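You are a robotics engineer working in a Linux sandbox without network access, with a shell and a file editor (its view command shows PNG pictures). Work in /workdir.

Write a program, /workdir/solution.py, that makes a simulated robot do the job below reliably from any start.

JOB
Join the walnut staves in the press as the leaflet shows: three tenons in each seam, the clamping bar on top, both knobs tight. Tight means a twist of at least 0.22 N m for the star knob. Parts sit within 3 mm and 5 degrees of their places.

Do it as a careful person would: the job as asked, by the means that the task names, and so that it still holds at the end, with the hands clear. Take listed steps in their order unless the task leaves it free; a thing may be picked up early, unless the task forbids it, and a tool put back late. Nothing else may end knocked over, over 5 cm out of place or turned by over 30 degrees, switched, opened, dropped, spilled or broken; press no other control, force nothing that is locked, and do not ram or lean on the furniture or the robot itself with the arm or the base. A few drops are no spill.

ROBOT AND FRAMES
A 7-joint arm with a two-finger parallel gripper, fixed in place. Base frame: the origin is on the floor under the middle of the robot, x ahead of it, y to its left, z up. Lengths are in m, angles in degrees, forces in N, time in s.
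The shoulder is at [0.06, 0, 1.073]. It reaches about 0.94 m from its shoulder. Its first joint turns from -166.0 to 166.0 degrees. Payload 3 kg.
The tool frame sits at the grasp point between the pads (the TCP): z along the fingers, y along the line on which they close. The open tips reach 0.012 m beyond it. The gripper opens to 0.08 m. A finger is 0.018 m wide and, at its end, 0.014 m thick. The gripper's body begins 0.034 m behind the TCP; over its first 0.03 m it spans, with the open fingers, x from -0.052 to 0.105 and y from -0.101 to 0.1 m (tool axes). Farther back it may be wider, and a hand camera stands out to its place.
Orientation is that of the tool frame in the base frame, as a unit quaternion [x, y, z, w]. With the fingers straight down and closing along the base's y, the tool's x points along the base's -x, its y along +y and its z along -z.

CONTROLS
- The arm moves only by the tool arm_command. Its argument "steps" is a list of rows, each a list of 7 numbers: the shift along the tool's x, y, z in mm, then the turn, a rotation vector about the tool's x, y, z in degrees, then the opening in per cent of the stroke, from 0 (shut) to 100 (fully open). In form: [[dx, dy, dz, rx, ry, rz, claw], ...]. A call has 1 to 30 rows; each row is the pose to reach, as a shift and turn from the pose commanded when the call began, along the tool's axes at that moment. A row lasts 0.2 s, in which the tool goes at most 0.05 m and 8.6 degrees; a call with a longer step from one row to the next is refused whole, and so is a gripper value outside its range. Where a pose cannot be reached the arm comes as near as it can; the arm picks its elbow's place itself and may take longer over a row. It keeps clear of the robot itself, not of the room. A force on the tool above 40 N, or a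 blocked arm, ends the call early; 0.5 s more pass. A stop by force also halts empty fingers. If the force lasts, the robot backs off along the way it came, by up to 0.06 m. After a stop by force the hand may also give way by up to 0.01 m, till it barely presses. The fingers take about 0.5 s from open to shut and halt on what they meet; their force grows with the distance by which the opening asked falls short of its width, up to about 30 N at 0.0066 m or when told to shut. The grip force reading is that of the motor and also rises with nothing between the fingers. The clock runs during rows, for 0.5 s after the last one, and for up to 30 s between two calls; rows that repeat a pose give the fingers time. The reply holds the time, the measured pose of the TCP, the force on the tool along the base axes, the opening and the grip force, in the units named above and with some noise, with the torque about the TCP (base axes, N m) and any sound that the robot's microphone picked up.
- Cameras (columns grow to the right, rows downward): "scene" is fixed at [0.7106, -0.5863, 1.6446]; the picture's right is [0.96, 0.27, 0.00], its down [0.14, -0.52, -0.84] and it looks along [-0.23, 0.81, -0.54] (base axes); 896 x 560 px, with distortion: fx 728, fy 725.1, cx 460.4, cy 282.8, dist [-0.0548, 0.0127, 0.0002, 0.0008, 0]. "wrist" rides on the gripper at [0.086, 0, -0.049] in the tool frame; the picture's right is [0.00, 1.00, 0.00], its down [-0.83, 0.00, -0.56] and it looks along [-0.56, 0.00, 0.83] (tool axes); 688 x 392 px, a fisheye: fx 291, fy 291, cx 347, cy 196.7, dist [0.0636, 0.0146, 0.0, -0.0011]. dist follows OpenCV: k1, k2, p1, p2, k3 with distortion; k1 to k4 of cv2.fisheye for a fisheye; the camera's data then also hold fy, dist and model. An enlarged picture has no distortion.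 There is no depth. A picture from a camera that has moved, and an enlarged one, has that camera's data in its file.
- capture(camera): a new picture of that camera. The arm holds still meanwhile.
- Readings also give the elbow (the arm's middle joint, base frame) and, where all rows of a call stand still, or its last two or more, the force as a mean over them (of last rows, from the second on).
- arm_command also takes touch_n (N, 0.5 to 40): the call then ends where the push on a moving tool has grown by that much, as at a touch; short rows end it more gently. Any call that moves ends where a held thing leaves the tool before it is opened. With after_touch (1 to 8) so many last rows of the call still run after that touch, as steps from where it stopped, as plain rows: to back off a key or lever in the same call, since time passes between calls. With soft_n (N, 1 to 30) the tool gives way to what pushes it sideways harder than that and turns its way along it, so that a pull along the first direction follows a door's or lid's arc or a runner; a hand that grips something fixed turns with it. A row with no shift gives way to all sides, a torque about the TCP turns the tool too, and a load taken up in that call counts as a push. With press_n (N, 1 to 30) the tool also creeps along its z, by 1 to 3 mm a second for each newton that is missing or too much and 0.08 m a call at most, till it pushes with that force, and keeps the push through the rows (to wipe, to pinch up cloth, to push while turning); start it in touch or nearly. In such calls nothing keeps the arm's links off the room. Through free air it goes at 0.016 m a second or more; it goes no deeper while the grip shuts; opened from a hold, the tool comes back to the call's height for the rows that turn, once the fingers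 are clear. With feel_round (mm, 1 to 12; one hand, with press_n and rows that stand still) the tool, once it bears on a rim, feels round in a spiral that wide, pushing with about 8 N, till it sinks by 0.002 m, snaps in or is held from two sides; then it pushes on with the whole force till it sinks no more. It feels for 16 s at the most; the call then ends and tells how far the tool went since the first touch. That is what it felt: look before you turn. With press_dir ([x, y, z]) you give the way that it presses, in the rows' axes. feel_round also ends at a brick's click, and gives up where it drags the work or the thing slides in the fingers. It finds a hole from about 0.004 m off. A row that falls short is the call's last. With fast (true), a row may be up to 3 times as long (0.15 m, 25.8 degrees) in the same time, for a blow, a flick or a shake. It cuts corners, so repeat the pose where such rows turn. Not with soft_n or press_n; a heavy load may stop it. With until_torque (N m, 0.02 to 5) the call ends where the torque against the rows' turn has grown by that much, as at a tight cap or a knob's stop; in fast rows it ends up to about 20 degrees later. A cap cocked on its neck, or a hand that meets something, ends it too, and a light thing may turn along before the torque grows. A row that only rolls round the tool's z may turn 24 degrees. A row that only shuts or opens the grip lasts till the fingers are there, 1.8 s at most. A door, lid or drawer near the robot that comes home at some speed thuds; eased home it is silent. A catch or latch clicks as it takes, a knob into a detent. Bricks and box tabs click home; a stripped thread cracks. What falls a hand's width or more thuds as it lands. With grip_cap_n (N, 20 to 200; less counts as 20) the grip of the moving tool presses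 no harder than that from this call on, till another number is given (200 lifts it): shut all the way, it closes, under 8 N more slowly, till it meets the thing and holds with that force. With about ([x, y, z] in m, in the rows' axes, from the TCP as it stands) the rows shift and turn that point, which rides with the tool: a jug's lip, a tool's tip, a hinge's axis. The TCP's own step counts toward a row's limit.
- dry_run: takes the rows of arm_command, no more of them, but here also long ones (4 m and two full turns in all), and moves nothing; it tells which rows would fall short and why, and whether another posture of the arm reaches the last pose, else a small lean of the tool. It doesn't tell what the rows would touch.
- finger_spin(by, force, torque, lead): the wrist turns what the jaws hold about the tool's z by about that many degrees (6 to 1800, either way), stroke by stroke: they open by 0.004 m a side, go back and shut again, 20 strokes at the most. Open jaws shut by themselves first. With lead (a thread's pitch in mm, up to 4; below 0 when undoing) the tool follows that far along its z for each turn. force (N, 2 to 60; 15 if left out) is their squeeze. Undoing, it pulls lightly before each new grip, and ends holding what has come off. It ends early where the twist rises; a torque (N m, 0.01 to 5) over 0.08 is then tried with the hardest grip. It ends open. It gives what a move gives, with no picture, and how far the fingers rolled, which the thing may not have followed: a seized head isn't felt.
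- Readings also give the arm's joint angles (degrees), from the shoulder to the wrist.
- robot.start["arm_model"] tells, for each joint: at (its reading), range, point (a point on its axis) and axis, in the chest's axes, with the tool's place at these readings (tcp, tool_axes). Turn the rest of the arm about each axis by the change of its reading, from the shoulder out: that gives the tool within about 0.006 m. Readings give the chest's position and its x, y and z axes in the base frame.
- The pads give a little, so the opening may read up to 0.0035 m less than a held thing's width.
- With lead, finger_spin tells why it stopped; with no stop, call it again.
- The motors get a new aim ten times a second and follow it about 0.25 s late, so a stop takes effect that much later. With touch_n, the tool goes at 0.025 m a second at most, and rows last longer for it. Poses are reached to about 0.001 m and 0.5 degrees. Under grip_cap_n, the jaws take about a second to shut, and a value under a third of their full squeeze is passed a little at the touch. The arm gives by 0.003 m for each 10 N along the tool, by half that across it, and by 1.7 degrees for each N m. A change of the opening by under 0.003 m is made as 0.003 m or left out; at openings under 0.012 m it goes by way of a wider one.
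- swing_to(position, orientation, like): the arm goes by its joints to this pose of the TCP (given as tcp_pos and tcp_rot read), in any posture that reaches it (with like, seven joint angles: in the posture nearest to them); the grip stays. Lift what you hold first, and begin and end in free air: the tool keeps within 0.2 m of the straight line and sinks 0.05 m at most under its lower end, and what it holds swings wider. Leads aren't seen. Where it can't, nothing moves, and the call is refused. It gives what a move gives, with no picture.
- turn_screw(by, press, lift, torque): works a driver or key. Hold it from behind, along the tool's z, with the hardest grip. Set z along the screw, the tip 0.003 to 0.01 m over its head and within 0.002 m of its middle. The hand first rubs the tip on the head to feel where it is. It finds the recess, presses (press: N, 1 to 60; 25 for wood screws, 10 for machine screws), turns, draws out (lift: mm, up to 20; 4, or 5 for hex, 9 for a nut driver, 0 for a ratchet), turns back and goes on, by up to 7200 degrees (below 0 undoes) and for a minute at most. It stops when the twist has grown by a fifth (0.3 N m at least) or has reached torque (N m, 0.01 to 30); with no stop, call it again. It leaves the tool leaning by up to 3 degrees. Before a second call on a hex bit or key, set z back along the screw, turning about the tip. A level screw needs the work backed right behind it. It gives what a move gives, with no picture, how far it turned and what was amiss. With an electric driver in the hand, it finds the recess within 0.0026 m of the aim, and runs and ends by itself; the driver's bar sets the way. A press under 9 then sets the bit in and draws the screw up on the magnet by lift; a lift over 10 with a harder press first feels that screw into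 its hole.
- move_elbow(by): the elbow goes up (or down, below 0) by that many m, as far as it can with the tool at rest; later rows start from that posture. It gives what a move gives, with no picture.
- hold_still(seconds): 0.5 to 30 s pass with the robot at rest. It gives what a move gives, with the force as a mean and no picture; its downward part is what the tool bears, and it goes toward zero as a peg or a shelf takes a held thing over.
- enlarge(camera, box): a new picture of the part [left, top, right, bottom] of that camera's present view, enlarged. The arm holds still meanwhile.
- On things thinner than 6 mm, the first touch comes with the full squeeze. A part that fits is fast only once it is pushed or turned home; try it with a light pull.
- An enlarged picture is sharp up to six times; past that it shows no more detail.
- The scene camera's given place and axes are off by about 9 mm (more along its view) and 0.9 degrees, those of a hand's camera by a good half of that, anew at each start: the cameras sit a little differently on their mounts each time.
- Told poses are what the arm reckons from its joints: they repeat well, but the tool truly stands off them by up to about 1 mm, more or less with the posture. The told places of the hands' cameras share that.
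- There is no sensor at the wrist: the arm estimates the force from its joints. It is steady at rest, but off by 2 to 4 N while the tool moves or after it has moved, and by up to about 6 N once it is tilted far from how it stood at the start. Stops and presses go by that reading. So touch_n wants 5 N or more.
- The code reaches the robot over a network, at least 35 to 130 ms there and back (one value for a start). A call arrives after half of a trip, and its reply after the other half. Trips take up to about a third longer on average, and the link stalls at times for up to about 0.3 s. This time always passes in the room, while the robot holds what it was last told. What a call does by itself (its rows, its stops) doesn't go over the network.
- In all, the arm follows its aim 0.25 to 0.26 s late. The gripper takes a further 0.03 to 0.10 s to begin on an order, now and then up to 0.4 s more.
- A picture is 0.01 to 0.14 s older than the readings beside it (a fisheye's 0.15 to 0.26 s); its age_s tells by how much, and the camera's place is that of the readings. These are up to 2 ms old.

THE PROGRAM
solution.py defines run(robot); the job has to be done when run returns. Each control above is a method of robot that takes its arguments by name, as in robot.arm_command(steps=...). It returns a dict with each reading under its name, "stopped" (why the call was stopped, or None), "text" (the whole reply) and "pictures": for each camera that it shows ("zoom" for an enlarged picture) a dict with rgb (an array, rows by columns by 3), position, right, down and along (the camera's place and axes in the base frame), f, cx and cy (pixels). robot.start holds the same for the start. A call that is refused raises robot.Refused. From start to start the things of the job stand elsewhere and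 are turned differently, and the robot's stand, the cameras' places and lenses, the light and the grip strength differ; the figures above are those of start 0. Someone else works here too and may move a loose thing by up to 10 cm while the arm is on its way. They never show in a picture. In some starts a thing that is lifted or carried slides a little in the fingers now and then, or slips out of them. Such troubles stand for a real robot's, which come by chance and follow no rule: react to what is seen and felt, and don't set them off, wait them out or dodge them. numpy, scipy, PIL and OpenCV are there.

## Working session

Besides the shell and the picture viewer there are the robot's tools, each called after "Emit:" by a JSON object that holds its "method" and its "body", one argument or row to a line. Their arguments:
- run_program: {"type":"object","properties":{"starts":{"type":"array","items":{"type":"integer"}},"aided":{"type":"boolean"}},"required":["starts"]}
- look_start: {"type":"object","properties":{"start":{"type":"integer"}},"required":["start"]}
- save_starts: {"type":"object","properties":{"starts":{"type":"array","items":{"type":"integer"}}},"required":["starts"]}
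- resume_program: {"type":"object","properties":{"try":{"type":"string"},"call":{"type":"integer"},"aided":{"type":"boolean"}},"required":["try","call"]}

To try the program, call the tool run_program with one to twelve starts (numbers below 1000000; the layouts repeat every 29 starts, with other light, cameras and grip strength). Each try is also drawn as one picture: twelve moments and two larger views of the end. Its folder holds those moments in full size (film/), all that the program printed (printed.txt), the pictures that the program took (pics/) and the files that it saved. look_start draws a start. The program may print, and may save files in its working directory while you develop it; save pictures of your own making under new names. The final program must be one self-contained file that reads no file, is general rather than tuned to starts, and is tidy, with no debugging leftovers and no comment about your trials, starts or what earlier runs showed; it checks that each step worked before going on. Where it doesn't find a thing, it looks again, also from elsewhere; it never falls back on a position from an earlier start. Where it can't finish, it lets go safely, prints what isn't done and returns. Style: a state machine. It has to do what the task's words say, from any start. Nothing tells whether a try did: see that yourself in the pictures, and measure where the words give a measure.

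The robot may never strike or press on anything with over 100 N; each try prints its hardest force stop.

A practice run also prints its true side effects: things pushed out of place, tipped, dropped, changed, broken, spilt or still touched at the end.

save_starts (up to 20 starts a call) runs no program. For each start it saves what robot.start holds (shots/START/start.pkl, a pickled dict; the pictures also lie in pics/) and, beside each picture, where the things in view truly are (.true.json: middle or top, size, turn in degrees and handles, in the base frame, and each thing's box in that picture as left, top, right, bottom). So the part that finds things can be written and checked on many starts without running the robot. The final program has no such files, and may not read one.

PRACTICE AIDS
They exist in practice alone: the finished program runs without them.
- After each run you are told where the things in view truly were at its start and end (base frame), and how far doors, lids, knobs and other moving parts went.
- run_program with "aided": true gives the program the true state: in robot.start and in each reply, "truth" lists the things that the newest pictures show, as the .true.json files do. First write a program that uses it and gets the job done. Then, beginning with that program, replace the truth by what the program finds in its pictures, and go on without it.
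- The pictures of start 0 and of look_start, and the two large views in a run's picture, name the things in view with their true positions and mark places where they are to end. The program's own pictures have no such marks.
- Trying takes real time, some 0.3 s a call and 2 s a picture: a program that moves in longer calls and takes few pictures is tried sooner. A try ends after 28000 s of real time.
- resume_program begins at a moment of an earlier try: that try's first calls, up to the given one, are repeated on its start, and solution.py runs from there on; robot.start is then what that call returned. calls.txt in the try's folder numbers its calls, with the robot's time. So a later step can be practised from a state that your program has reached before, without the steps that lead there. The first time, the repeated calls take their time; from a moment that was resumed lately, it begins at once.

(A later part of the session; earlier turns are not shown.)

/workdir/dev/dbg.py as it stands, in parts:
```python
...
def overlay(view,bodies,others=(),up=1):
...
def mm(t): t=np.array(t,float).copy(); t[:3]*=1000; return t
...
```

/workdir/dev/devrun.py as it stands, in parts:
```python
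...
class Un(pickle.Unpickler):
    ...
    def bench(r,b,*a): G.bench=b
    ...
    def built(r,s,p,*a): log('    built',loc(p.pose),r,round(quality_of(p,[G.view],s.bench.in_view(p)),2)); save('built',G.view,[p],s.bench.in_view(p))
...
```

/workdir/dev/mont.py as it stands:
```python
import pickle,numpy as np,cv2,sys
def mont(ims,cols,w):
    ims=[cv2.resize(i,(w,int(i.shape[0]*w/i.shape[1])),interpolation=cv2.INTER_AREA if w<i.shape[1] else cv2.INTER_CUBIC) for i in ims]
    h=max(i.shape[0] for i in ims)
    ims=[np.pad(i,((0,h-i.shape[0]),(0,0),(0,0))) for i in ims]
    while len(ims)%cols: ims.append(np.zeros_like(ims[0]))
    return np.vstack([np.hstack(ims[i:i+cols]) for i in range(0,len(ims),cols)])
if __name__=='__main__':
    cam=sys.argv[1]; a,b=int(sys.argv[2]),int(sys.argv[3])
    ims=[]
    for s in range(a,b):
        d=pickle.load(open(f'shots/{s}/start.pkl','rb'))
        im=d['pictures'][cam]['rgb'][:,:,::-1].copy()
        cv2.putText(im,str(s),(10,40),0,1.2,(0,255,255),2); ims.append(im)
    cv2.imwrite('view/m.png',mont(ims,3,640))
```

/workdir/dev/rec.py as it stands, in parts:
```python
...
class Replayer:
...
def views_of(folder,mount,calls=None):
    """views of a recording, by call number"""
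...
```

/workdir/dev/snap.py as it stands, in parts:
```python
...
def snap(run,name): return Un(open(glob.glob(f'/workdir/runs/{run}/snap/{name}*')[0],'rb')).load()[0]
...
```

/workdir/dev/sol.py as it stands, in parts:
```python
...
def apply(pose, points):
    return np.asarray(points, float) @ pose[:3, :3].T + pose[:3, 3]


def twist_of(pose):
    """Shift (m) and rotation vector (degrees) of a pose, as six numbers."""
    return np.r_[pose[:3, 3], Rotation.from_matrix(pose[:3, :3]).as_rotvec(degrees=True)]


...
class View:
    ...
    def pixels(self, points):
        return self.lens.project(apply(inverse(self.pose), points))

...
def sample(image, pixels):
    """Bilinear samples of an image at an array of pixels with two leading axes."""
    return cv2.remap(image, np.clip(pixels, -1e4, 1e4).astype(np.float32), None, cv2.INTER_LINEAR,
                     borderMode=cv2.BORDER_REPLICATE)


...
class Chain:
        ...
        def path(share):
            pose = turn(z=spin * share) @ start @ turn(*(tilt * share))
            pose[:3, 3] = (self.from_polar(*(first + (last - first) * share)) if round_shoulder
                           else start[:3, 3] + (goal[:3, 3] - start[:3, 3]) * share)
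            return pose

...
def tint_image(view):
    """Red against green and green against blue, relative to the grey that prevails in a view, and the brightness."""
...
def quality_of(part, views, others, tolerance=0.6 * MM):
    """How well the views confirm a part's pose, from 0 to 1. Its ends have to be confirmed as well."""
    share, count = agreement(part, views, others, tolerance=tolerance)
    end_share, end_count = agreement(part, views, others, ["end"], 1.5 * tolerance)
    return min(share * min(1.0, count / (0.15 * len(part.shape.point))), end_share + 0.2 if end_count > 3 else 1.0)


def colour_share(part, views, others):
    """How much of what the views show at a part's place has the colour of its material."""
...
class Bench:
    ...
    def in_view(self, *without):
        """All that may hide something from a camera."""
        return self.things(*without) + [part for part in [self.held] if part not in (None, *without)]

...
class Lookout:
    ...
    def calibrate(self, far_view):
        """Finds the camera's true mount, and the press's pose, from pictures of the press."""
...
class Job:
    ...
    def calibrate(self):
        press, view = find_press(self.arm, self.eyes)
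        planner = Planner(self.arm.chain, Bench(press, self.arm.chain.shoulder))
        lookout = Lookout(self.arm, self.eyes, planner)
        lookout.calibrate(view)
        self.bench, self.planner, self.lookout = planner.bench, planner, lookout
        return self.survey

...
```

```bash
cd /workdir; dev/lg 022_start48 0 160 | grep -v stock | head -90
```

```text
[0 0s] calibrate
[18 25s] TROUBLE calibrate the pictures of the press do not agree
[18 25s] recover
[18 25s] calibrate
[38 55s] TROUBLE calibrate the pictures of the press do not agree
[38 55s] recover
[38 55s] calibrate
[57 84s] mounts [5.3 -1.3 -8.4 0.3 -0.2 0] [611.431 59.475 757.938 -0.039 -0.009 -89.927]
[57 84s] survey
[75 106s] leaflet [-302.3 160.7 -16 61.7 -0.8 -2.5]
[79 122s] ticks [0.83 0.82 0.67]
[84 133s] ticks [0.04 0.03 0.03]
[89 142s] ticks [1.03 0.78 0.82]
[94 153s] rack [374.8 3.7 6.7 0 0 145.6] [(0.91), (0.91), (0.98), (0.94), (0.91), (0.93), (0.92), (0.92), (0.98)]
[94 153s] cpu 8s
[94 153s] choose
[94 153s] errand seat first outer stave Face at [-241.9 -20.4 37.6 -0.1 0 81.8] lean0 o-18 slant0 l0 sw0 m1.0 cost0.5 -> [0 0 56 0 0 0]
[94 153s] cpu 12s
[94 153s] approach
[100 178s] confirm True [-242.2 -20.1 37.7 -0.1 0.1 81.9] 1.0
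[100 178s] grasp
[101 184s] touch [-0.5 -0.4 -0.4 0.2 -0.2 0.2] F [1.0, -0.9, 2.9] w 0.0381
[102 185s] lift
[103 187s] check_load
[104 187s] load True [0.44 -0.06 -0.41 0.41 -0.26 0.12] [0.99 92] w 0.0239
[104 187s] carry
[104 187s] deliver seat [0 0 56 0 0 0] lean 0 slant 0 sw 0.0 miny -210.0
[106 197s] aim
[107 197s] load True [0.5 -0.05 -0.37 0.13 -0.23 0.07] [1 92] w 0.0239
[107 197s] seat
[109 203s] touch [-0.1 -0.6 -2.4 0.2 0 -0.1] F [-1.5, 0.2, 5.5] w 0.0239
[111 207s] check_seat
[112 207s] built [0.1 0.6 55.8 -0.1 -0.1 0.1] True 1.0
[112 207s] choose
[112 207s] errand seat tenon Face at [436.3 19.5 34.7 0 0 145.8] lean0 o0 slant0 l0 sw0 m1.0 cost0.0 -> [-100 0 75.2 0 0 0]
[112 207s] cpu 9s
[112 207s] approach
[118 230s] confirm True [436.1 20.8 34.6 0 0 145.8] 1.0
[118 230s] grasp
[119 234s] touch [0.5 0.6 -0.5 0.1 0.4 -0.1] F [0.4, -0.7, 2.0] w 0.022
[120 235s] lift
[121 237s] check_load
[122 237s] load True [-1.09 -0.12 -1.58 0.62 0.25 0] [0.99 67] w 0.0076
[122 237s] carry
[122 237s] deliver seat [-100 0 75.2 0 0 0] lean 0 slant 1 sw 0.0 miny -135.0
[127 253s] aim
[128 253s] load True [-0.99 -0.13 -1.55 0.45 0.26 0.18] [1 66] w 0.0076
[128 253s] seat
[130 259s] touch [-0.5 -0.7 -2.9 0.2 0.2 0] F [-1.3, -0.7, 7.8] w 0.0076
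[132 263s] check_seat
[133 263s] built [-100 0.6 75.3 0 -0.1 -0.1] True 0.93
[133 263s] choose
[133 263s] errand seat tenon Face at [409.1 -18.7 34.7 0 0 145.5] lean0 o0 slant0 l0 sw0 m1.0 cost0.0 -> [0 0 75.2 0 0 180]
[133 263s] cpu 9s
[133 263s] approach
[139 285s] confirm True [408.9 -18.6 34.6 0 0 145.3] 1.0
[139 285s] grasp
[140 289s] touch [0 0 -0.7 -0.1 0.1 -0.2] F [-0.1, 0.9, 3.1] w 0.0216
[141 291s] lift
[142 292s] check_load
[143 292s] load True [-0.57 -0.04 -1.7 0.09 -0.28 0.14] [1 70] w 0.0076
[143 292s] carry
[143 292s] deliver seat [0 0 75.2 0 0 180] lean 0 slant 0 sw 0.0 miny -170.0
[146 303s] aim
[147 303s] load True [-0.51 -0.06 -1.67 0.13 -0.35 0.12] [1 71] w 0.0076
[147 303s] seat
[149 309s] touch [-0.1 0.2 -2.6 0.3 -0.2 -0.1] F [0.7, 0.3, 5.4] w 0.0076
[151 313s] check_seat
[158 321s] built [-0.8 0.8 75.1 0.2 -0.2 -180] False 0.59
[158 321s] TROUBLE check_seat the tenon does not sit in its place
[158 321s] recover
[160 326s] touch [-0.6 -0.5 0.2 0 0 0] F [1.1, 0.5, 0.5] w 0.0315
[160 326s] survey
```

```bash
cd /workdir; dev/lg 022_start48 160 260 | grep -v stock | head -50; ls runs/022_start48/ov | sort -n | tr '\n' ' '; sed -n 148,160p runs/022_start48/calls.txt | cut -c1-220
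```

```text
[160 326s] touch [-0.6 -0.5 0.2 0 0 0] F [1.1, 0.5, 0.5] w 0.0315
[160 326s] survey
[176 345s] leaflet [-302.3 160.7 -16 61.7 -0.8 -2.5]
[180 358s] rack [374.8 3.6 6.7 0 0 145.7] [(0.96), (0.89), (0.9), (0.99), (0.92), (0.94), (0.96)]
[186 371s] fallen tenon [-1.5 6.6 58.6] (array([-0.1, 0.5, 75 , 1.4, 0.9, 0.4]), 2, (0.97))
[186 371s] cpu 6s
[186 371s] choose
[186 371s] errand seat tenon Face at [-0.1 0.5 75 1.4 0.9 0.4] lean2 o0 slant2 l0 sw0 m1.0 cost0.0 -> [0 0 75.2 0 0 0]
[186 371s] approach
[190 378s] confirm True [0.2 0.6 75 0.1 0 0.4] 0.99
[190 378s] grasp
[191 382s] touch [0.2 -0.5 0.6 0.1 0 0] F [0.4, 1.3, 0.9] w 0.0216
[192 383s] lift
[193 385s] check_load
[194 385s] load True [-0.14 0.02 0.35 -0.61 -0.08 -0.18] [0.97 67] w 0.0076
[194 385s] carry
[194 385s] deliver seat [0 0 75.2 0 0 0] lean 0 slant 1 sw 0.0 miny 0.0
[196 389s] aim
[197 389s] load True [-0.19 0 0.32 -0.57 -0.14 -0.18] [1 67] w 0.0076
[197 389s] seat
[199 394s] stop: stopped in row 7: the force on the tool changed by as much as was asked; the commanded pose now lies on the row's line, as far along as the tool got heard: None F [1.2, -0.1
[199 394s] touch [-0.2 -0.5 -22.3 -0.3 0.1 -0.2] F [1.2, -0.1, 3.1] w 0.0076
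[200 397s] press {'rows': 12} [-0.3 0.7 -0.5 0.1 0 0.1] F [-4.8, -0.8, 17.1] w 0.0076
[202 401s] check_seat
[209 410s] built [0.3 0.6 75.1 -0.1 0 0.1] False 0.98
[209 410s] TROUBLE check_seat the tenon does not sit in its place
[209 410s] recover
[211 414s] touch [0.9 -0.2 0.1 0 0 0] F [0.5, -0.2, 1.3] w 0.0316
[211 414s] survey
[228 435s] leaflet [-302.3 160.7 -16 61.7 -0.8 -2.5]
[232 447s] rack [374.9 3.7 6.7 0 0 145.6] [(1.0), (0.92), (0.88), (0.97), (0.91), (0.98), (0.96)]
[239 462s] fallen tenon [-2.9 7.2 59.1] (array([1.3, 0.3, 76.4, 10.9, 6.7, -7.4]), 13, (0.74))
[239 462s] cpu 7s
[239 462s] choose
[239 462s] errand seat tenon Face at [1.3 0.3 76.4 10.9 6.7 -7.4] lean13 o0 slant13 l0 sw0 m1.0 cost0.0 -> [0 0 75.2 0 0 0]
[239 462s] approach
[242 467s] confirm True [0.7 0.8 76.3 8.9 5.1 -6] 0.85
[242 467s] grasp
[243 471s] touch [0.2 -0.2 0.3 0.4 -0.2 0.1] F [1.3, -0.3, 3.4] w 0.0216
[244 473s] lift
[245 474s] check_load
[246 474s] load True [-0.72 0.02 -2.05 -0.44 -4.01 0.42] [0.85 72] w 0.0076
[246 474s] carry
[246 474s] deliver seat [0 0 75.2 0 0 0] lean 0 slant 4 sw 0.0 miny -0.0
[248 479s] aim
[249 479s] load True [-0.67 -0.01 -1.97 -0.56 -3.79 0.14] [0.99 72] w 0.0076
[249 479s] seat
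[251 485s] stop: stopped in row 9: the force on the tool changed by as much as was asked; the commanded pose now lies on the row's line, as far along as the tool got heard: None F [1.0, -0.5
[251 485s] touch [-0.8 -0.4 -13.4 -0.1 0.1 0.1] F [1.0, -0.5, 2.7] w 0.0076
[252 488s] press {'rows': 12} [-0.1 1.3 10.5 0.1 -0.1 -0.2] F [-1.4, 0.0, 14.4] w 0.0076
79_id.jpg 84_id.jpg 89_id.jpg 100_confirm.jpg 104_load.jpg 107_load.jpg 112_built.jpg 118_confirm.jpg 122_load.jpg 128_load.jpg 133_built.jpg 139_confirm.jpg 143_load.jpg 147_load.jpg 158_built.jpg 186_fallen0.jpg 186_fallen1.jpg 190_confirm.jpg 194_load.jpg 197_load.jpg 209_built.jpg 239_fallen0.jpg 239_fallen1.jpg 242_confirm.jpg 246_load.jpg 249_load.jpg 255_load.jpg 258_load.jpg 264_load.jpg 267_load.jpg 273_load.jpg 276_load.jpg 282_confirm.jpg 286_load.jpg 289_load.jpg 295_load.jpg 298_load.jpg 304_load.jpg 307_load.jpg 313_load.jpg 316_load.jpg 322_confirm.jpg 326_load.jpg 329_load.jpg 335_load.jpg 338_load.jpg 148 305.7 s arm_command
149 308.9 s arm_command
150 310.7 s arm_command
151 312.6 s arm_command
152 312.7 s enlarge
153 316.7 s arm_command
154 318.1 s arm_command
155 318.1 s enlarge
156 319.9 s arm_command
157 321.3 s arm_command
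158 321.4 s enlarge
159 322.8 s arm_command
160 326.1 s arm_command
```

View /workdir/runs/022_start48/film.png

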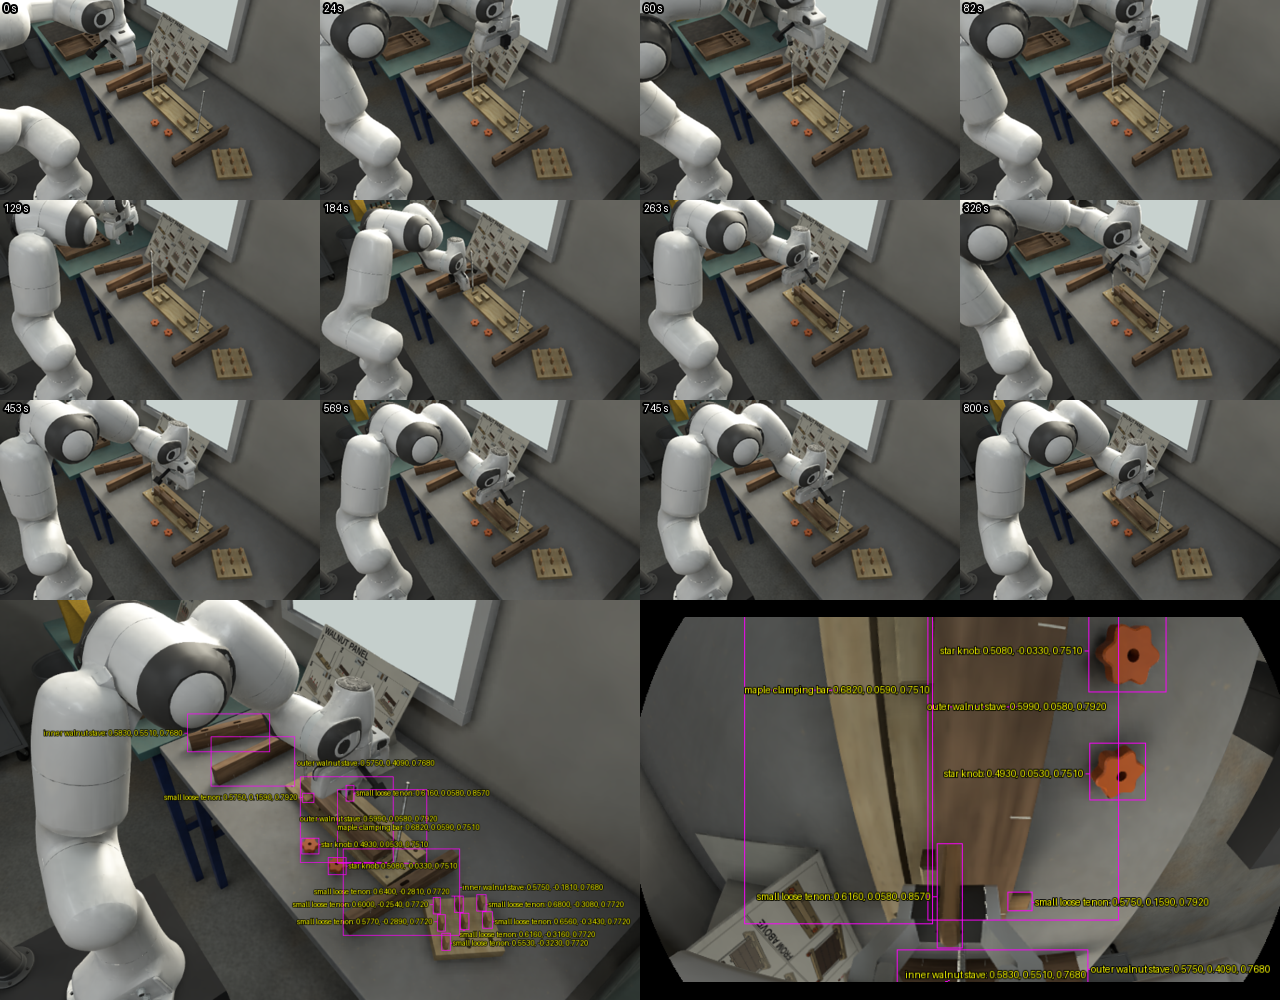

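```bash
cd /workdir; cat dev/snap.py dev/rec.py dev/dbg.py | cut -c1-220; cat dev/t_col2.py | cut -c1-200
```

```text
"""offline: load a snapshot of a run"""
import sys,os,pickle,glob
sys.path.insert(0,'/workdir/dev')
from dbg import *
KINDS={k.name:k for k in vars(sol).values() if isinstance(k,Kind)}
class Un(pickle.Unpickler):
    def persistent_load(s,i): return None if i=='robot' else KINDS[i[1:]] if i[0]=='K' else KINDS[i[1:]].shape
def snap(run,name): return Un(open(glob.glob(f'/workdir/runs/{run}/snap/{name}*')[0],'rb')).load()[0]
def calls(run): return pickle.load(open(f'/workdir/runs/{run}/rec.pkl','rb'))[1]
def show(run,a,b):
    C=calls(run)
    for i in range(a-1,b):
        n,kw,c=C[i]
        print(i+1,n,{k:(v if k!='steps' else (len(v),np.round(v[-1],1))) for k,v in kw.items() if k not in('orientation','press_dir')},*([c.get('tcp_pos'),c.get('joint angles'),c.get('force'),(c.get('stopped') or '')[:60
import pickle,glob,os,time,numpy as np,cv2,traceback
class Recorder:
    def __init__(s,robot):
        s._r=robot; s.Refused=robot.Refused; s.start=robot.start; s.calls=[]; s.t0=time.time(); s.tr=0
    def __getattr__(s,name):
        def f(**kw):
            t=time.time()
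            if len(s.calls)>1500 or t-s.t0>4200: print('CALL LIMIT'); raise SystemExit
            try: r=getattr(s._r,name)(**kw)
            except s._r.Refused as e:
                s.calls.append((name,kw,('refused',str(e)))); raise
            s.tr+=time.time()-t
            c=dict(r); c['pictures']={k:{a:b for a,b in p.items() if a!='rgb'} for k,p in r.get('pictures',{}).items()}
            s.calls.append((name,kw,c)); return r
        return f
    def save(s):
        pickle.dump((s.start,s.calls),open('rec.pkl','wb'))
        print(f'real {time.time()-s.t0:.0f}s, of that in calls {s.tr:.0f}s, {len(s.calls)} calls')
class End(BaseException): pass
class Replayer:
    class Refused(Exception): pass
    def __init__(s,folder,stop=None):
        s.folder=folder; s.start,s.calls=pickle.load(open(folder+'/rec.pkl','rb')); s.i=0; s.stop=stop
        s.files=[f for f in sorted(glob.glob(folder+'/pics/*.png'),key=lambda f:int(os.path.basename(f).split('_')[0])) if not os.path.basename(f).startswith('000')]
        n=sum(len(c[2]['pictures']) for c in s.calls if isinstance(c[2],dict)); s.files=s.files[len(s.files)-n:]; s.k=0
    def next(s):
        name,kw,c=s.calls[s.i]; s.i+=1
        if isinstance(c,tuple): return name,kw,c
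        c=dict(c); c['pictures']={k:dict(p) for k,p in c['pictures'].items()}
        for p in c['pictures'].values(): p['rgb']=cv2.imread(s.files[s.k])[:,:,::-1].copy(); s.k+=1
        return name,kw,c
    def __getattr__(s,name):
        def f(**kw):
            if s.i>=len(s.calls) or s.i==s.stop: raise End()
            if s.calls[s.i][0]!=name: print('replay diverges at',s.i,name,'recorded',s.calls[s.i][0]); raise End()
            _,_,c=s.next()
            if isinstance(c,tuple): raise s.Refused(c[1])
            return c
        return f
def views_of(folder,mount,calls=None):
    """views of a recording, by call number"""
    import sol
    start,C=pickle.load(open(folder+'/rec.pkl','rb')); V={}
    files=[f for f in sorted(glob.glob(folder+'/pics/*.png'),key=lambda f:int(os.path.basename(f).split('_')[0])) if not os.path.basename(f).startswith('000')]
    n=sum(len(c[2]['pictures']) for c in C if isinstance(c[2],dict)); files=files[len(files)-n:]; k=0
    arm=sol.Arm.__new__(sol.Arm)
    if 'tcp_pos' in start: arm.note(start)
    for i,(name,kw,c) in enumerate(C,1):
        if isinstance(c,tuple): continue
        if 'tcp_pos' in c: arm.note(c)
        for p in c['pictures'].values():
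            if name=='enlarge' and (calls is None or i in calls):
                p=dict(p,rgb=cv2.imread(files[k])[:,:,::-1].copy()); V[i]=sol.View(p,mount,arm.pose,arm.width)
            k+=1
    return V
def run_with(robot,fn):
    r=Recorder(robot)
    try: fn(r)
    except Exception: traceback.print_exc(file=__import__('sys').stdout)
    finally: r.save()
import numpy as np, cv2, pickle, sys
sys.path.insert(0,'/workdir/dev')
import sol
from sol import *
from mont import mont
np.set_printoptions(precision=3,suppress=True,linewidth=170)
def overlay(view,bodies,others=(),up=1):
    im=view.rgb[:,:,::-1].copy()
    if up!=1: im=cv2.resize(im,None,fx=up,fy=up,interpolation=cv2.INTER_CUBIC)
    for b in bodies:
        oth=[o for o in (*bodies,*others) if o is not b]
        if view.lens.fisheye is not None:
            pose=view.in_camera(b); i,loc=b.shape.facing(inverse(pose)[:3,3]); px=view.lens.project(apply(pose,loc)); ok=np.ones(len(px),bool)
        else:
            s=EdgeScan(view,b,oth,1.5*MM)
            if not s.count: continue
            pose=view.in_camera(b); i,loc=b.shape.facing(inverse(pose)[:3,3])
            px=view.lens.project(apply(pose,loc[np.isin(i,s.index)])); ok=s.matched(0.35*MM)
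        for p,o in zip(px,ok):
            if abs(p).max()<5000: cv2.circle(im,tuple(int(v) for v in np.rint(((p+.5)*up-.5)*16)),24,(0,255,0) if o else (255,0,255),-1,cv2.LINE_AA,4)
    return im
def mm(t): t=np.array(t,float).copy(); t[:3]*=1000; return t
def ortho(view,frame,z,xr,yr,res):
    xs=np.arange(xr[0],xr[1],res)+res/2; ys=np.arange(yr[1],yr[0],-res)-res/2
    X,Y=np.meshgrid(xs,ys); P=apply(frame,np.stack([X,Y,0*X],-1)); P[...,2]=z
    px=view.pixels(P); im=sample(view.rgb,px)[:,:,::-1].copy(); im[~view.lens.inside(px)]=0
    return im
def grid(im,xr,yr,res,step):
    for k in range(int(np.ceil(xr[0]/step)),int(xr[1]/step)+1):
        c=int((k*step-xr[0])/res); im[::4,min(c,im.shape[1]-1)]=(255,255,0); cv2.putText(im,f'{k*step*1000:.0f}',(c+1,10),0,0.35,(255,255,0))
    for k in range(int(np.ceil(yr[0]/step)),int(yr[1]/step)+1):
        c=int((yr[1]-k*step)/res); im[min(c,im.shape[0]-1),::4]=(255,255,0); cv2.putText(im,f'{k*step*1000:.0f}',(1,c-1),0,0.35,(255,255,0))
    return im
import sys; sys.path.insert(0,'/workdir/dev')
from snap import *
import rec,re
ims=[]
for run in sys.argv[1:]:
    job=snap(run,'*_approach'); L=[l for l in open(f'/workdir/runs/{run}/log.txt') if re.search(r' rack \[.*\] \[',l) and 'stock' not in l]
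    l=L[0]
    n=int(l[1:].split()[0]); v=rec.views_of(f'/workdir/runs/{run}',job.eyes.mount,[n])[n]
    tw=np.array(re.search(r'rack \[(.*?)\]',l).group(1).split(),float); tw[:3]/=1000
    rack=Part(RACK,job.bench.press.pose@from_twist(tw)); T=[Part(TENON,rack.pose@s) for s in RACK_SLOTS]
    ti=tint_image(v); out=[]
    for nm,loc in (('top',(0,0,0)),('mid',(0,0,-0.016)),('maple',(0.02,0.02,-0.028))):
        P=np.array([apply(t.pose,loc) for t in T]); px=v.pixels(P[None]); a=sample(ti,px)[0]
        out.append(f'{nm} {np.round(np.median(a,0),2)} L{np.median(sample(v.rgb,px)[0],0)}')
    print(run,*out); ims.append(cv2.resize(v.rgb[:,:,::-1],(400,400)))
cv2.imwrite('/workdir/view/a.jpg',np.vstack([np.hstack(ims[:3]),np.hstack(ims[3:6])]))
```

```bash
cd /workdir; cat > /tmp/a.py <<'P'
import sys; sys.path.insert(0,'/workdir/dev')
from snap import *
import rec
run='022_start48'; job=snap(run,'151_check'); V=rec.views_of(f'runs/{run}',job.eyes.mount,[133,152,155,158,203,206,209]); part=job.bench.built[-1]; part.pose=job.seat_pose
ims=[]
for n,v in V.items():
    p=part if n>133 else job.bench.built[-2]
    P=apply(p.pose,[(0,0,0),(0,0,-0.008),(0.005,0,-0.012)]); t=np.stack(tint_image(v),-1).astype(np.float32)
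    print(n,np.round(sample(t,v.pixels(P[None]))[0],2).tolist(),sample(v.rgb,v.pixels(P[None]))[0].tolist(),round(colour_share(p,[v],job.bench.in_view(p)),2), round(quality_of(p,[v],job.bench.in_view(p)),2))
    ims.append(cv2.resize(v.rgb[:,:,::-1],(400,400)))
cv2.imwrite('view/a.jpg',np.hstack(ims[:4]))
P
python3 /tmp/a.py
```

```text
133 [[0.25, 0.3100000023841858, 0.07000000029802322], [0.23000000417232513, 0.33000001311302185, 0.07999999821186066], [0.2199999988079071, 0.3100000023841858, -0.44999998807907104]] [[150, 116, 79], [149, 118, 80], [86, 69, 46]] 0.88 0.85
152 [[0.15000000596046448, 0.11999999731779099, 0.1599999964237213], [0.10999999940395355, 0.07999999821186066, 0.23999999463558197], [0.14000000059604645, 0.10999999940395355, 0.019999999552965164]] [[135, 106, 71], [138, 113, 78], [114, 91, 62]] 0.0 0.97
155 [[0.17000000178813934, 0.12999999523162842, 0.12999999523162842], [0.12999999523162842, 0.10999999940395355, 0.20000000298023224], [0.10999999940395355, 0.05999999865889549, 0.10999999940395355]] [[147, 114, 75], [155, 123, 84], [138, 112, 81]] 0.0 0.69
158 [[0.1599999964237213, 0.12999999523162842, 0.27000001072883606], [0.11999999731779099, 0.09000000357627869, 0.2199999988079071], [0.11999999731779099, 0.07999999821186066, 0.05999999865889549]] [[149, 116, 77], [137, 110, 77], [116, 94, 66]] 0.0 0.59
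203 [[0.1599999964237213, 0.10000000149011612, 0.14000000059604645], [0.14000000059604645, 0.11999999731779099, 0.10999999940395355], [0.15000000596046448, 0.10999999940395355, 0.10000000149011612]] [[137, 105, 69], [129, 101, 66], [129, 100, 66]] 0.0 0.85
206 [[0.15000000596046448, 0.11999999731779099, 0.12999999523162842], [0.12999999523162842, 0.10000000149011612, 0.15000000596046448], [0.10000000149011612, 0.07000000029802322, 0.10999999940395355]] [[132, 103, 69], [135, 108, 73], [123, 102, 70]] 0.0 0.83
209 [[0.15000000596046448, 0.12999999523162842, 0.25999999046325684], [0.12999999523162842, 0.07000000029802322, 0.1899999976158142], [0.15000000596046448, 0.07000000029802322, 0.019999999552965164]] [[130, 101, 67], [120, 96, 69], [100, 78, 55]] 0.0 0.91
```

View /workdir/view/a.jpg

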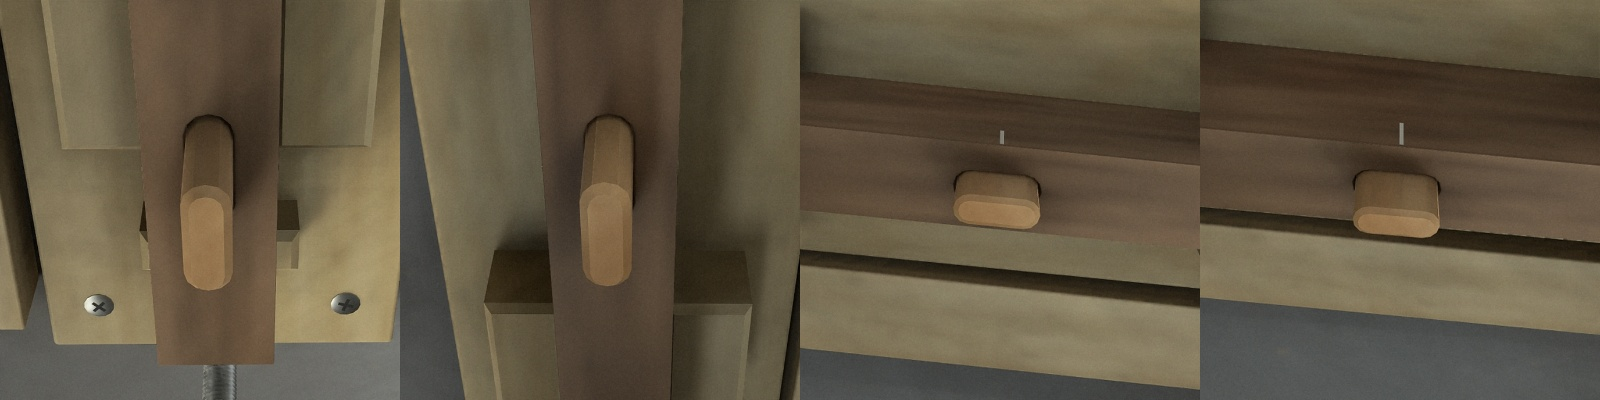

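```bash
cd /workdir; cat > /tmp/a.py <<'P'
import sys; sys.path.insert(0,'/workdir/dev')
from snap import *
import rec
def grey_of(rgb):
    smooth = cv2.GaussianBlur(rgb, (0, 0), 0.8)[::2,::2]
    light = np.log(smooth.astype(np.float32) + 4)
    tint = light[..., :2] - light[..., 1:]
    plain = (smooth.min(axis=2) > 30) & (smooth.max(axis=2) < 245)
    grey = np.array([0.02, 0.05], np.float32)
    for width in (0.2, 0.1, 0.06):
        near = plain & (np.abs(tint - grey).max(axis=2) < width)
        if near.mean() > 0.03: grey = np.median(tint[near], axis=0)
    return grey,near.mean(),np.percentile(light[..., 1], 65)
for run in sorted(glob.glob('runs/02[02]_*')):
    F=sorted(glob.glob(run+'/pics/*zoom*.png'),key=lambda f:int(os.path.basename(f).split('_')[0]))
    G=[grey_of(cv2.imread(f)[:,:,::-1].copy()) for f in F[:60]]
    g=np.array([x[0] for x in G]); L=np.array([x[2] for x in G])
    print(run[5:],'first',g[0],'median',np.median(g,0),'p10',np.percentile(g,10,axis=0),'p90',np.percentile(g,90,axis=0),'L',np.percentile(L,[0,10,50,90,100]).round(2))
P
python3 /tmp/a.py
```

```text
020_start18 first [0.012 0.049] median [0.027 0.053] p10 [0.012 0.046] p90 [0.043 0.064] L [4.38 4.59 4.76 4.97 5.11]
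020_start20 first [0.012 0.052] median [0.027 0.057] p10 [0.012 0.041] p90 [0.046 0.073] L [4.33 4.44 4.63 4.97 5.15]
020_start21 first [0.038 0.047] median [0.042 0.043] p10 [0.037 0.036] p90 [0.048 0.05 ] L [4.33 4.44 4.57 4.73 4.86]
020_start23 first [0.037 0.065] median [0.036 0.055] p10 [0.032 0.046] p90 [0.041 0.065] L [4.08 4.39 4.62 4.79 4.95]
020_start24 first [0.    0.023] median [0.    0.014] p10 [-0.017 -0.006] p90 [0.072 0.192] L [4.56 4.69 4.97 5.16 5.25]
020_start25 first [0.    0.029] median [0.    0.026] p10 [-0.01   0.012] p90 [0.    0.036] L [4.34 4.5  4.66 4.87 5.02]
020_start27 first [0.084 0.069] median [0.086 0.059] p10 [0.082 0.052] p90 [0.094 0.066] L [4.26 4.62 4.79 5.03 5.12]
020_start3 first [0.055 0.121] median [0.043 0.094] p10 [0.031 0.077] p90 [0.061 0.111] L [4.41 4.63 4.78 4.91 5.12]
022_start21 first [0.038 0.046] median [0.041 0.043] p10 [0.036 0.037] p90 [0.048 0.049] L [4.33 4.47 4.57 4.72 4.86]
022_start30 first [0.03  0.051] median [0.03  0.049] p10 [0.027 0.042] p90 [0.04 0.06] L [4.57 4.78 4.98 5.25 5.34]
022_start31 first [0.023 0.036] median [0.022 0.036] p10 [0.018 0.03 ] p90 [0.029 0.05 ] L [3.78 4.62 4.81 4.92 5.1 ]
022_start33 first [-0.019  0.021] median [-0.013  0.023] p10 [-0.021  0.01 ] p90 [0.001 0.046] L [4.29 4.42 4.6  4.74 4.91]
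022_start35 first [0.047 0.043] median [0.049 0.042] p10 [0.045 0.037] p90 [0.055 0.051] L [4.38 4.71 4.93 5.09 5.24]
022_start39 first [0.093 0.069] median [0.093 0.059] p10 [0.088 0.053] p90 [0.099 0.07 ] L [4.01 4.31 4.43 4.56 4.73]
022_start42 first [0.019 0.022] median [0.014 0.01 ] p10 [ 0.    -0.008] p90 [0.028 0.036] L [4.57 4.67 4.82 4.96 5.15]
022_start48 first [-0.009  0.043] median [-0.009  0.037] p10 [-0.014  0.025] p90 [0.    0.048] L [4.39 4.52 4.68 4.88 4.97]
```

```bash
cd /workdir; cat > /tmp/a.py <<'P'
import sys; sys.path.insert(0,'/workdir/dev')
from snap import *
import rec
for run in sys.argv[1:]:
  r=rec.Replayer('runs/'+run); job=Job(r); ims=[]
  ag=sol.agreement; lo=sol.lock_on
  def agreement2(b,views,*a,**k):
    x=ag(b,views,*a,**k)
    if not k: print('  ag',np.round(x,2),np.round(mm(twist_of(views[0].slack)),1),np.round(mm(twist_of(views[0].mount.error)),1)); ims.append(cv2.resize(overlay(views[0],[b]),(400,400)))
    return x
  def lock(view,body,spread):
    lo(view,body,spread); print('  lock',np.round(mm(twist_of(view.slack)),1),np.round(ag(body,[view],tolerance=1*MM),2))
  sol.agreement=agreement2; sol.lock_on=lock
  try: job.calibrate()
  except Trouble as e: print(run,e)
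  sol.agreement=ag; sol.lock_on=lo
  cv2.imwrite(f'view/{run}.jpg',np.vstack([np.hstack(ims[:3]),np.hstack(ims[3:6])]))
P
python3 /tmp/a.py 022_start48 022_start30
```

```text
  lock [ 0.7  6.  -4.6  0.3 -0.1  0.1] [  0.97 874.  ]
  lock [  6.6  -8.6 -14.1   0.4  -0.2   0. ] [  1. 409.]
  lock [ 8.8 -9.1 -4.   0.7 -0.9 -0.3] [  0.92 408.  ]
  lock [-5.5 -3.6 -9.2  0.2 -0.   0.1] [  1. 136.]
  lock [-5.  -2.6 -8.9  0.3 -0.1  0.1] [  1. 301.]
  lock [ 3.4  6.5 -3.5  0.3 -0.1  0.1] [  1. 355.]
  lock [ 4.5  7.5 -4.1  0.4 -0.2  0. ] [  1. 356.]
  lock [15.5 -9.6 -1.9 -0.7 -0.3 -0.4] [  0.97 299.  ]
  lock [15.6 -0.2 -7.3  0.4 -0.2 -0. ] [  1. 137.]
  ag [  0.96 409.  ] [ 0.  -0.2 -0.2  0.   0.  -0. ] [ 5.1 -1.2 -8.2  0.3 -0.2  0.1]
  ag [  0.59 413.  ] [-0.1  0.8  0.4 -0.1 -0.  -0. ] [ 5.1 -1.2 -8.2  0.3 -0.2  0.1]
  ag [  1. 136.] [-0.2 -0.3  0.1  0.  -0.  -0. ] [ 5.1 -1.2 -8.2  0.3 -0.2  0.1]
  ag [  0.99 301.  ] [-0.1 -0.   0.   0.  -0.   0. ] [ 5.1 -1.2 -8.2  0.3 -0.2  0.1]
  ag [  0.99 355.  ] [-0.1  0.1 -0.2 -0.  -0.   0. ] [ 5.1 -1.2 -8.2  0.3 -0.2  0.1]
  ag [  0.99 354.  ] [-0.   0.2 -0.3 -0.   0.   0. ] [ 5.1 -1.2 -8.2  0.3 -0.2  0.1]
  ag [  0.98 301.  ] [ 0.2 -0.1  0.2  0.   0.   0. ] [ 5.1 -1.2 -8.2  0.3 -0.2  0.1]
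  ag [  1. 136.] [ 0.2 -0.2 -0.   0.   0.   0. ] [ 5.1 -1.2 -8.2  0.3 -0.2  0.1]
022_start48 the pictures of the press do not agree
  lock [ 1.1  5.2 13.7  1.4 -0.2  0.1] [  0.92 696.  ]
  lock [-8.4  4.5  1.7  0.9 -0.1 -1.5] [  0.45 354.  ]
  lock [  0.8 -17.5  -8.7  -1.4   0.3  -1.4] [  0.44 407.  ]
  lock [ 8.9 -0.5 16.1 -0.1 -0.3 -0.1] [  0.96 116.  ]
  lock [ 8.7  3.7 18.9 -0.1 -0.3 -0.1] [  1. 294.]
  lock [-4.6 -8.8 10.2 -0.2 -0.2 -0.1] [  0.99 402.  ]
  lock [-3.9 -8.4  9.8 -0.1 -0.3 -0.1] [  0.99 405.  ]
  lock [-18.9   2.9  18.1   0.   -0.2  -0.1] [  0.99 295.  ]
  lock [  2.2   5.5 -11.2  -0.4   0.6  -0.6] [  0.46 132.  ]
  ag [  0.22 404.  ] [-0.2 -1.4 -0.5  0.1 -0.  -0. ] [ 15.2 -26.6   3.6  -3.2  -2.5  -0.6]
  ag [  0.19 404.  ] [-0.2 -1.2 -0.6  0.1 -0.   0. ] [ 15.2 -26.6   3.6  -3.2  -2.5  -0.6]
  ag [  0.32 135.  ] [ 0.9 -0.  -0.   0.   0.   0. ] [ 15.2 -26.6   3.6  -3.2  -2.5  -0.6]
  ag [  0.23 298.  ] [ 1.9  0.2 -0.  -0.   0.1  0. ] [ 15.2 -26.6   3.6  -3.2  -2.5  -0.6]
  ag [  0.19 405.  ] [-0.   1.6  0.8 -0.1  0.  -0. ] [ 15.2 -26.6   3.6  -3.2  -2.5  -0.6]
  ag [  0.34 407.  ] [-0.5  0.5  0.3 -0.  -0.  -0. ] [ 15.2 -26.6   3.6  -3.2  -2.5  -0.6]
  ag [  0.12 300.  ] [-2.6  0.3  0.1 -0.  -0.2 -0. ] [ 15.2 -26.6   3.6  -3.2  -2.5  -0.6]
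  ag [  0.09 124.  ] [ 0.5 -0.   0.  -0.   0.   0. ] [ 15.2 -26.6   3.6  -3.2  -2.5  -0.6]
022_start30 the pictures of the press do not agree
```

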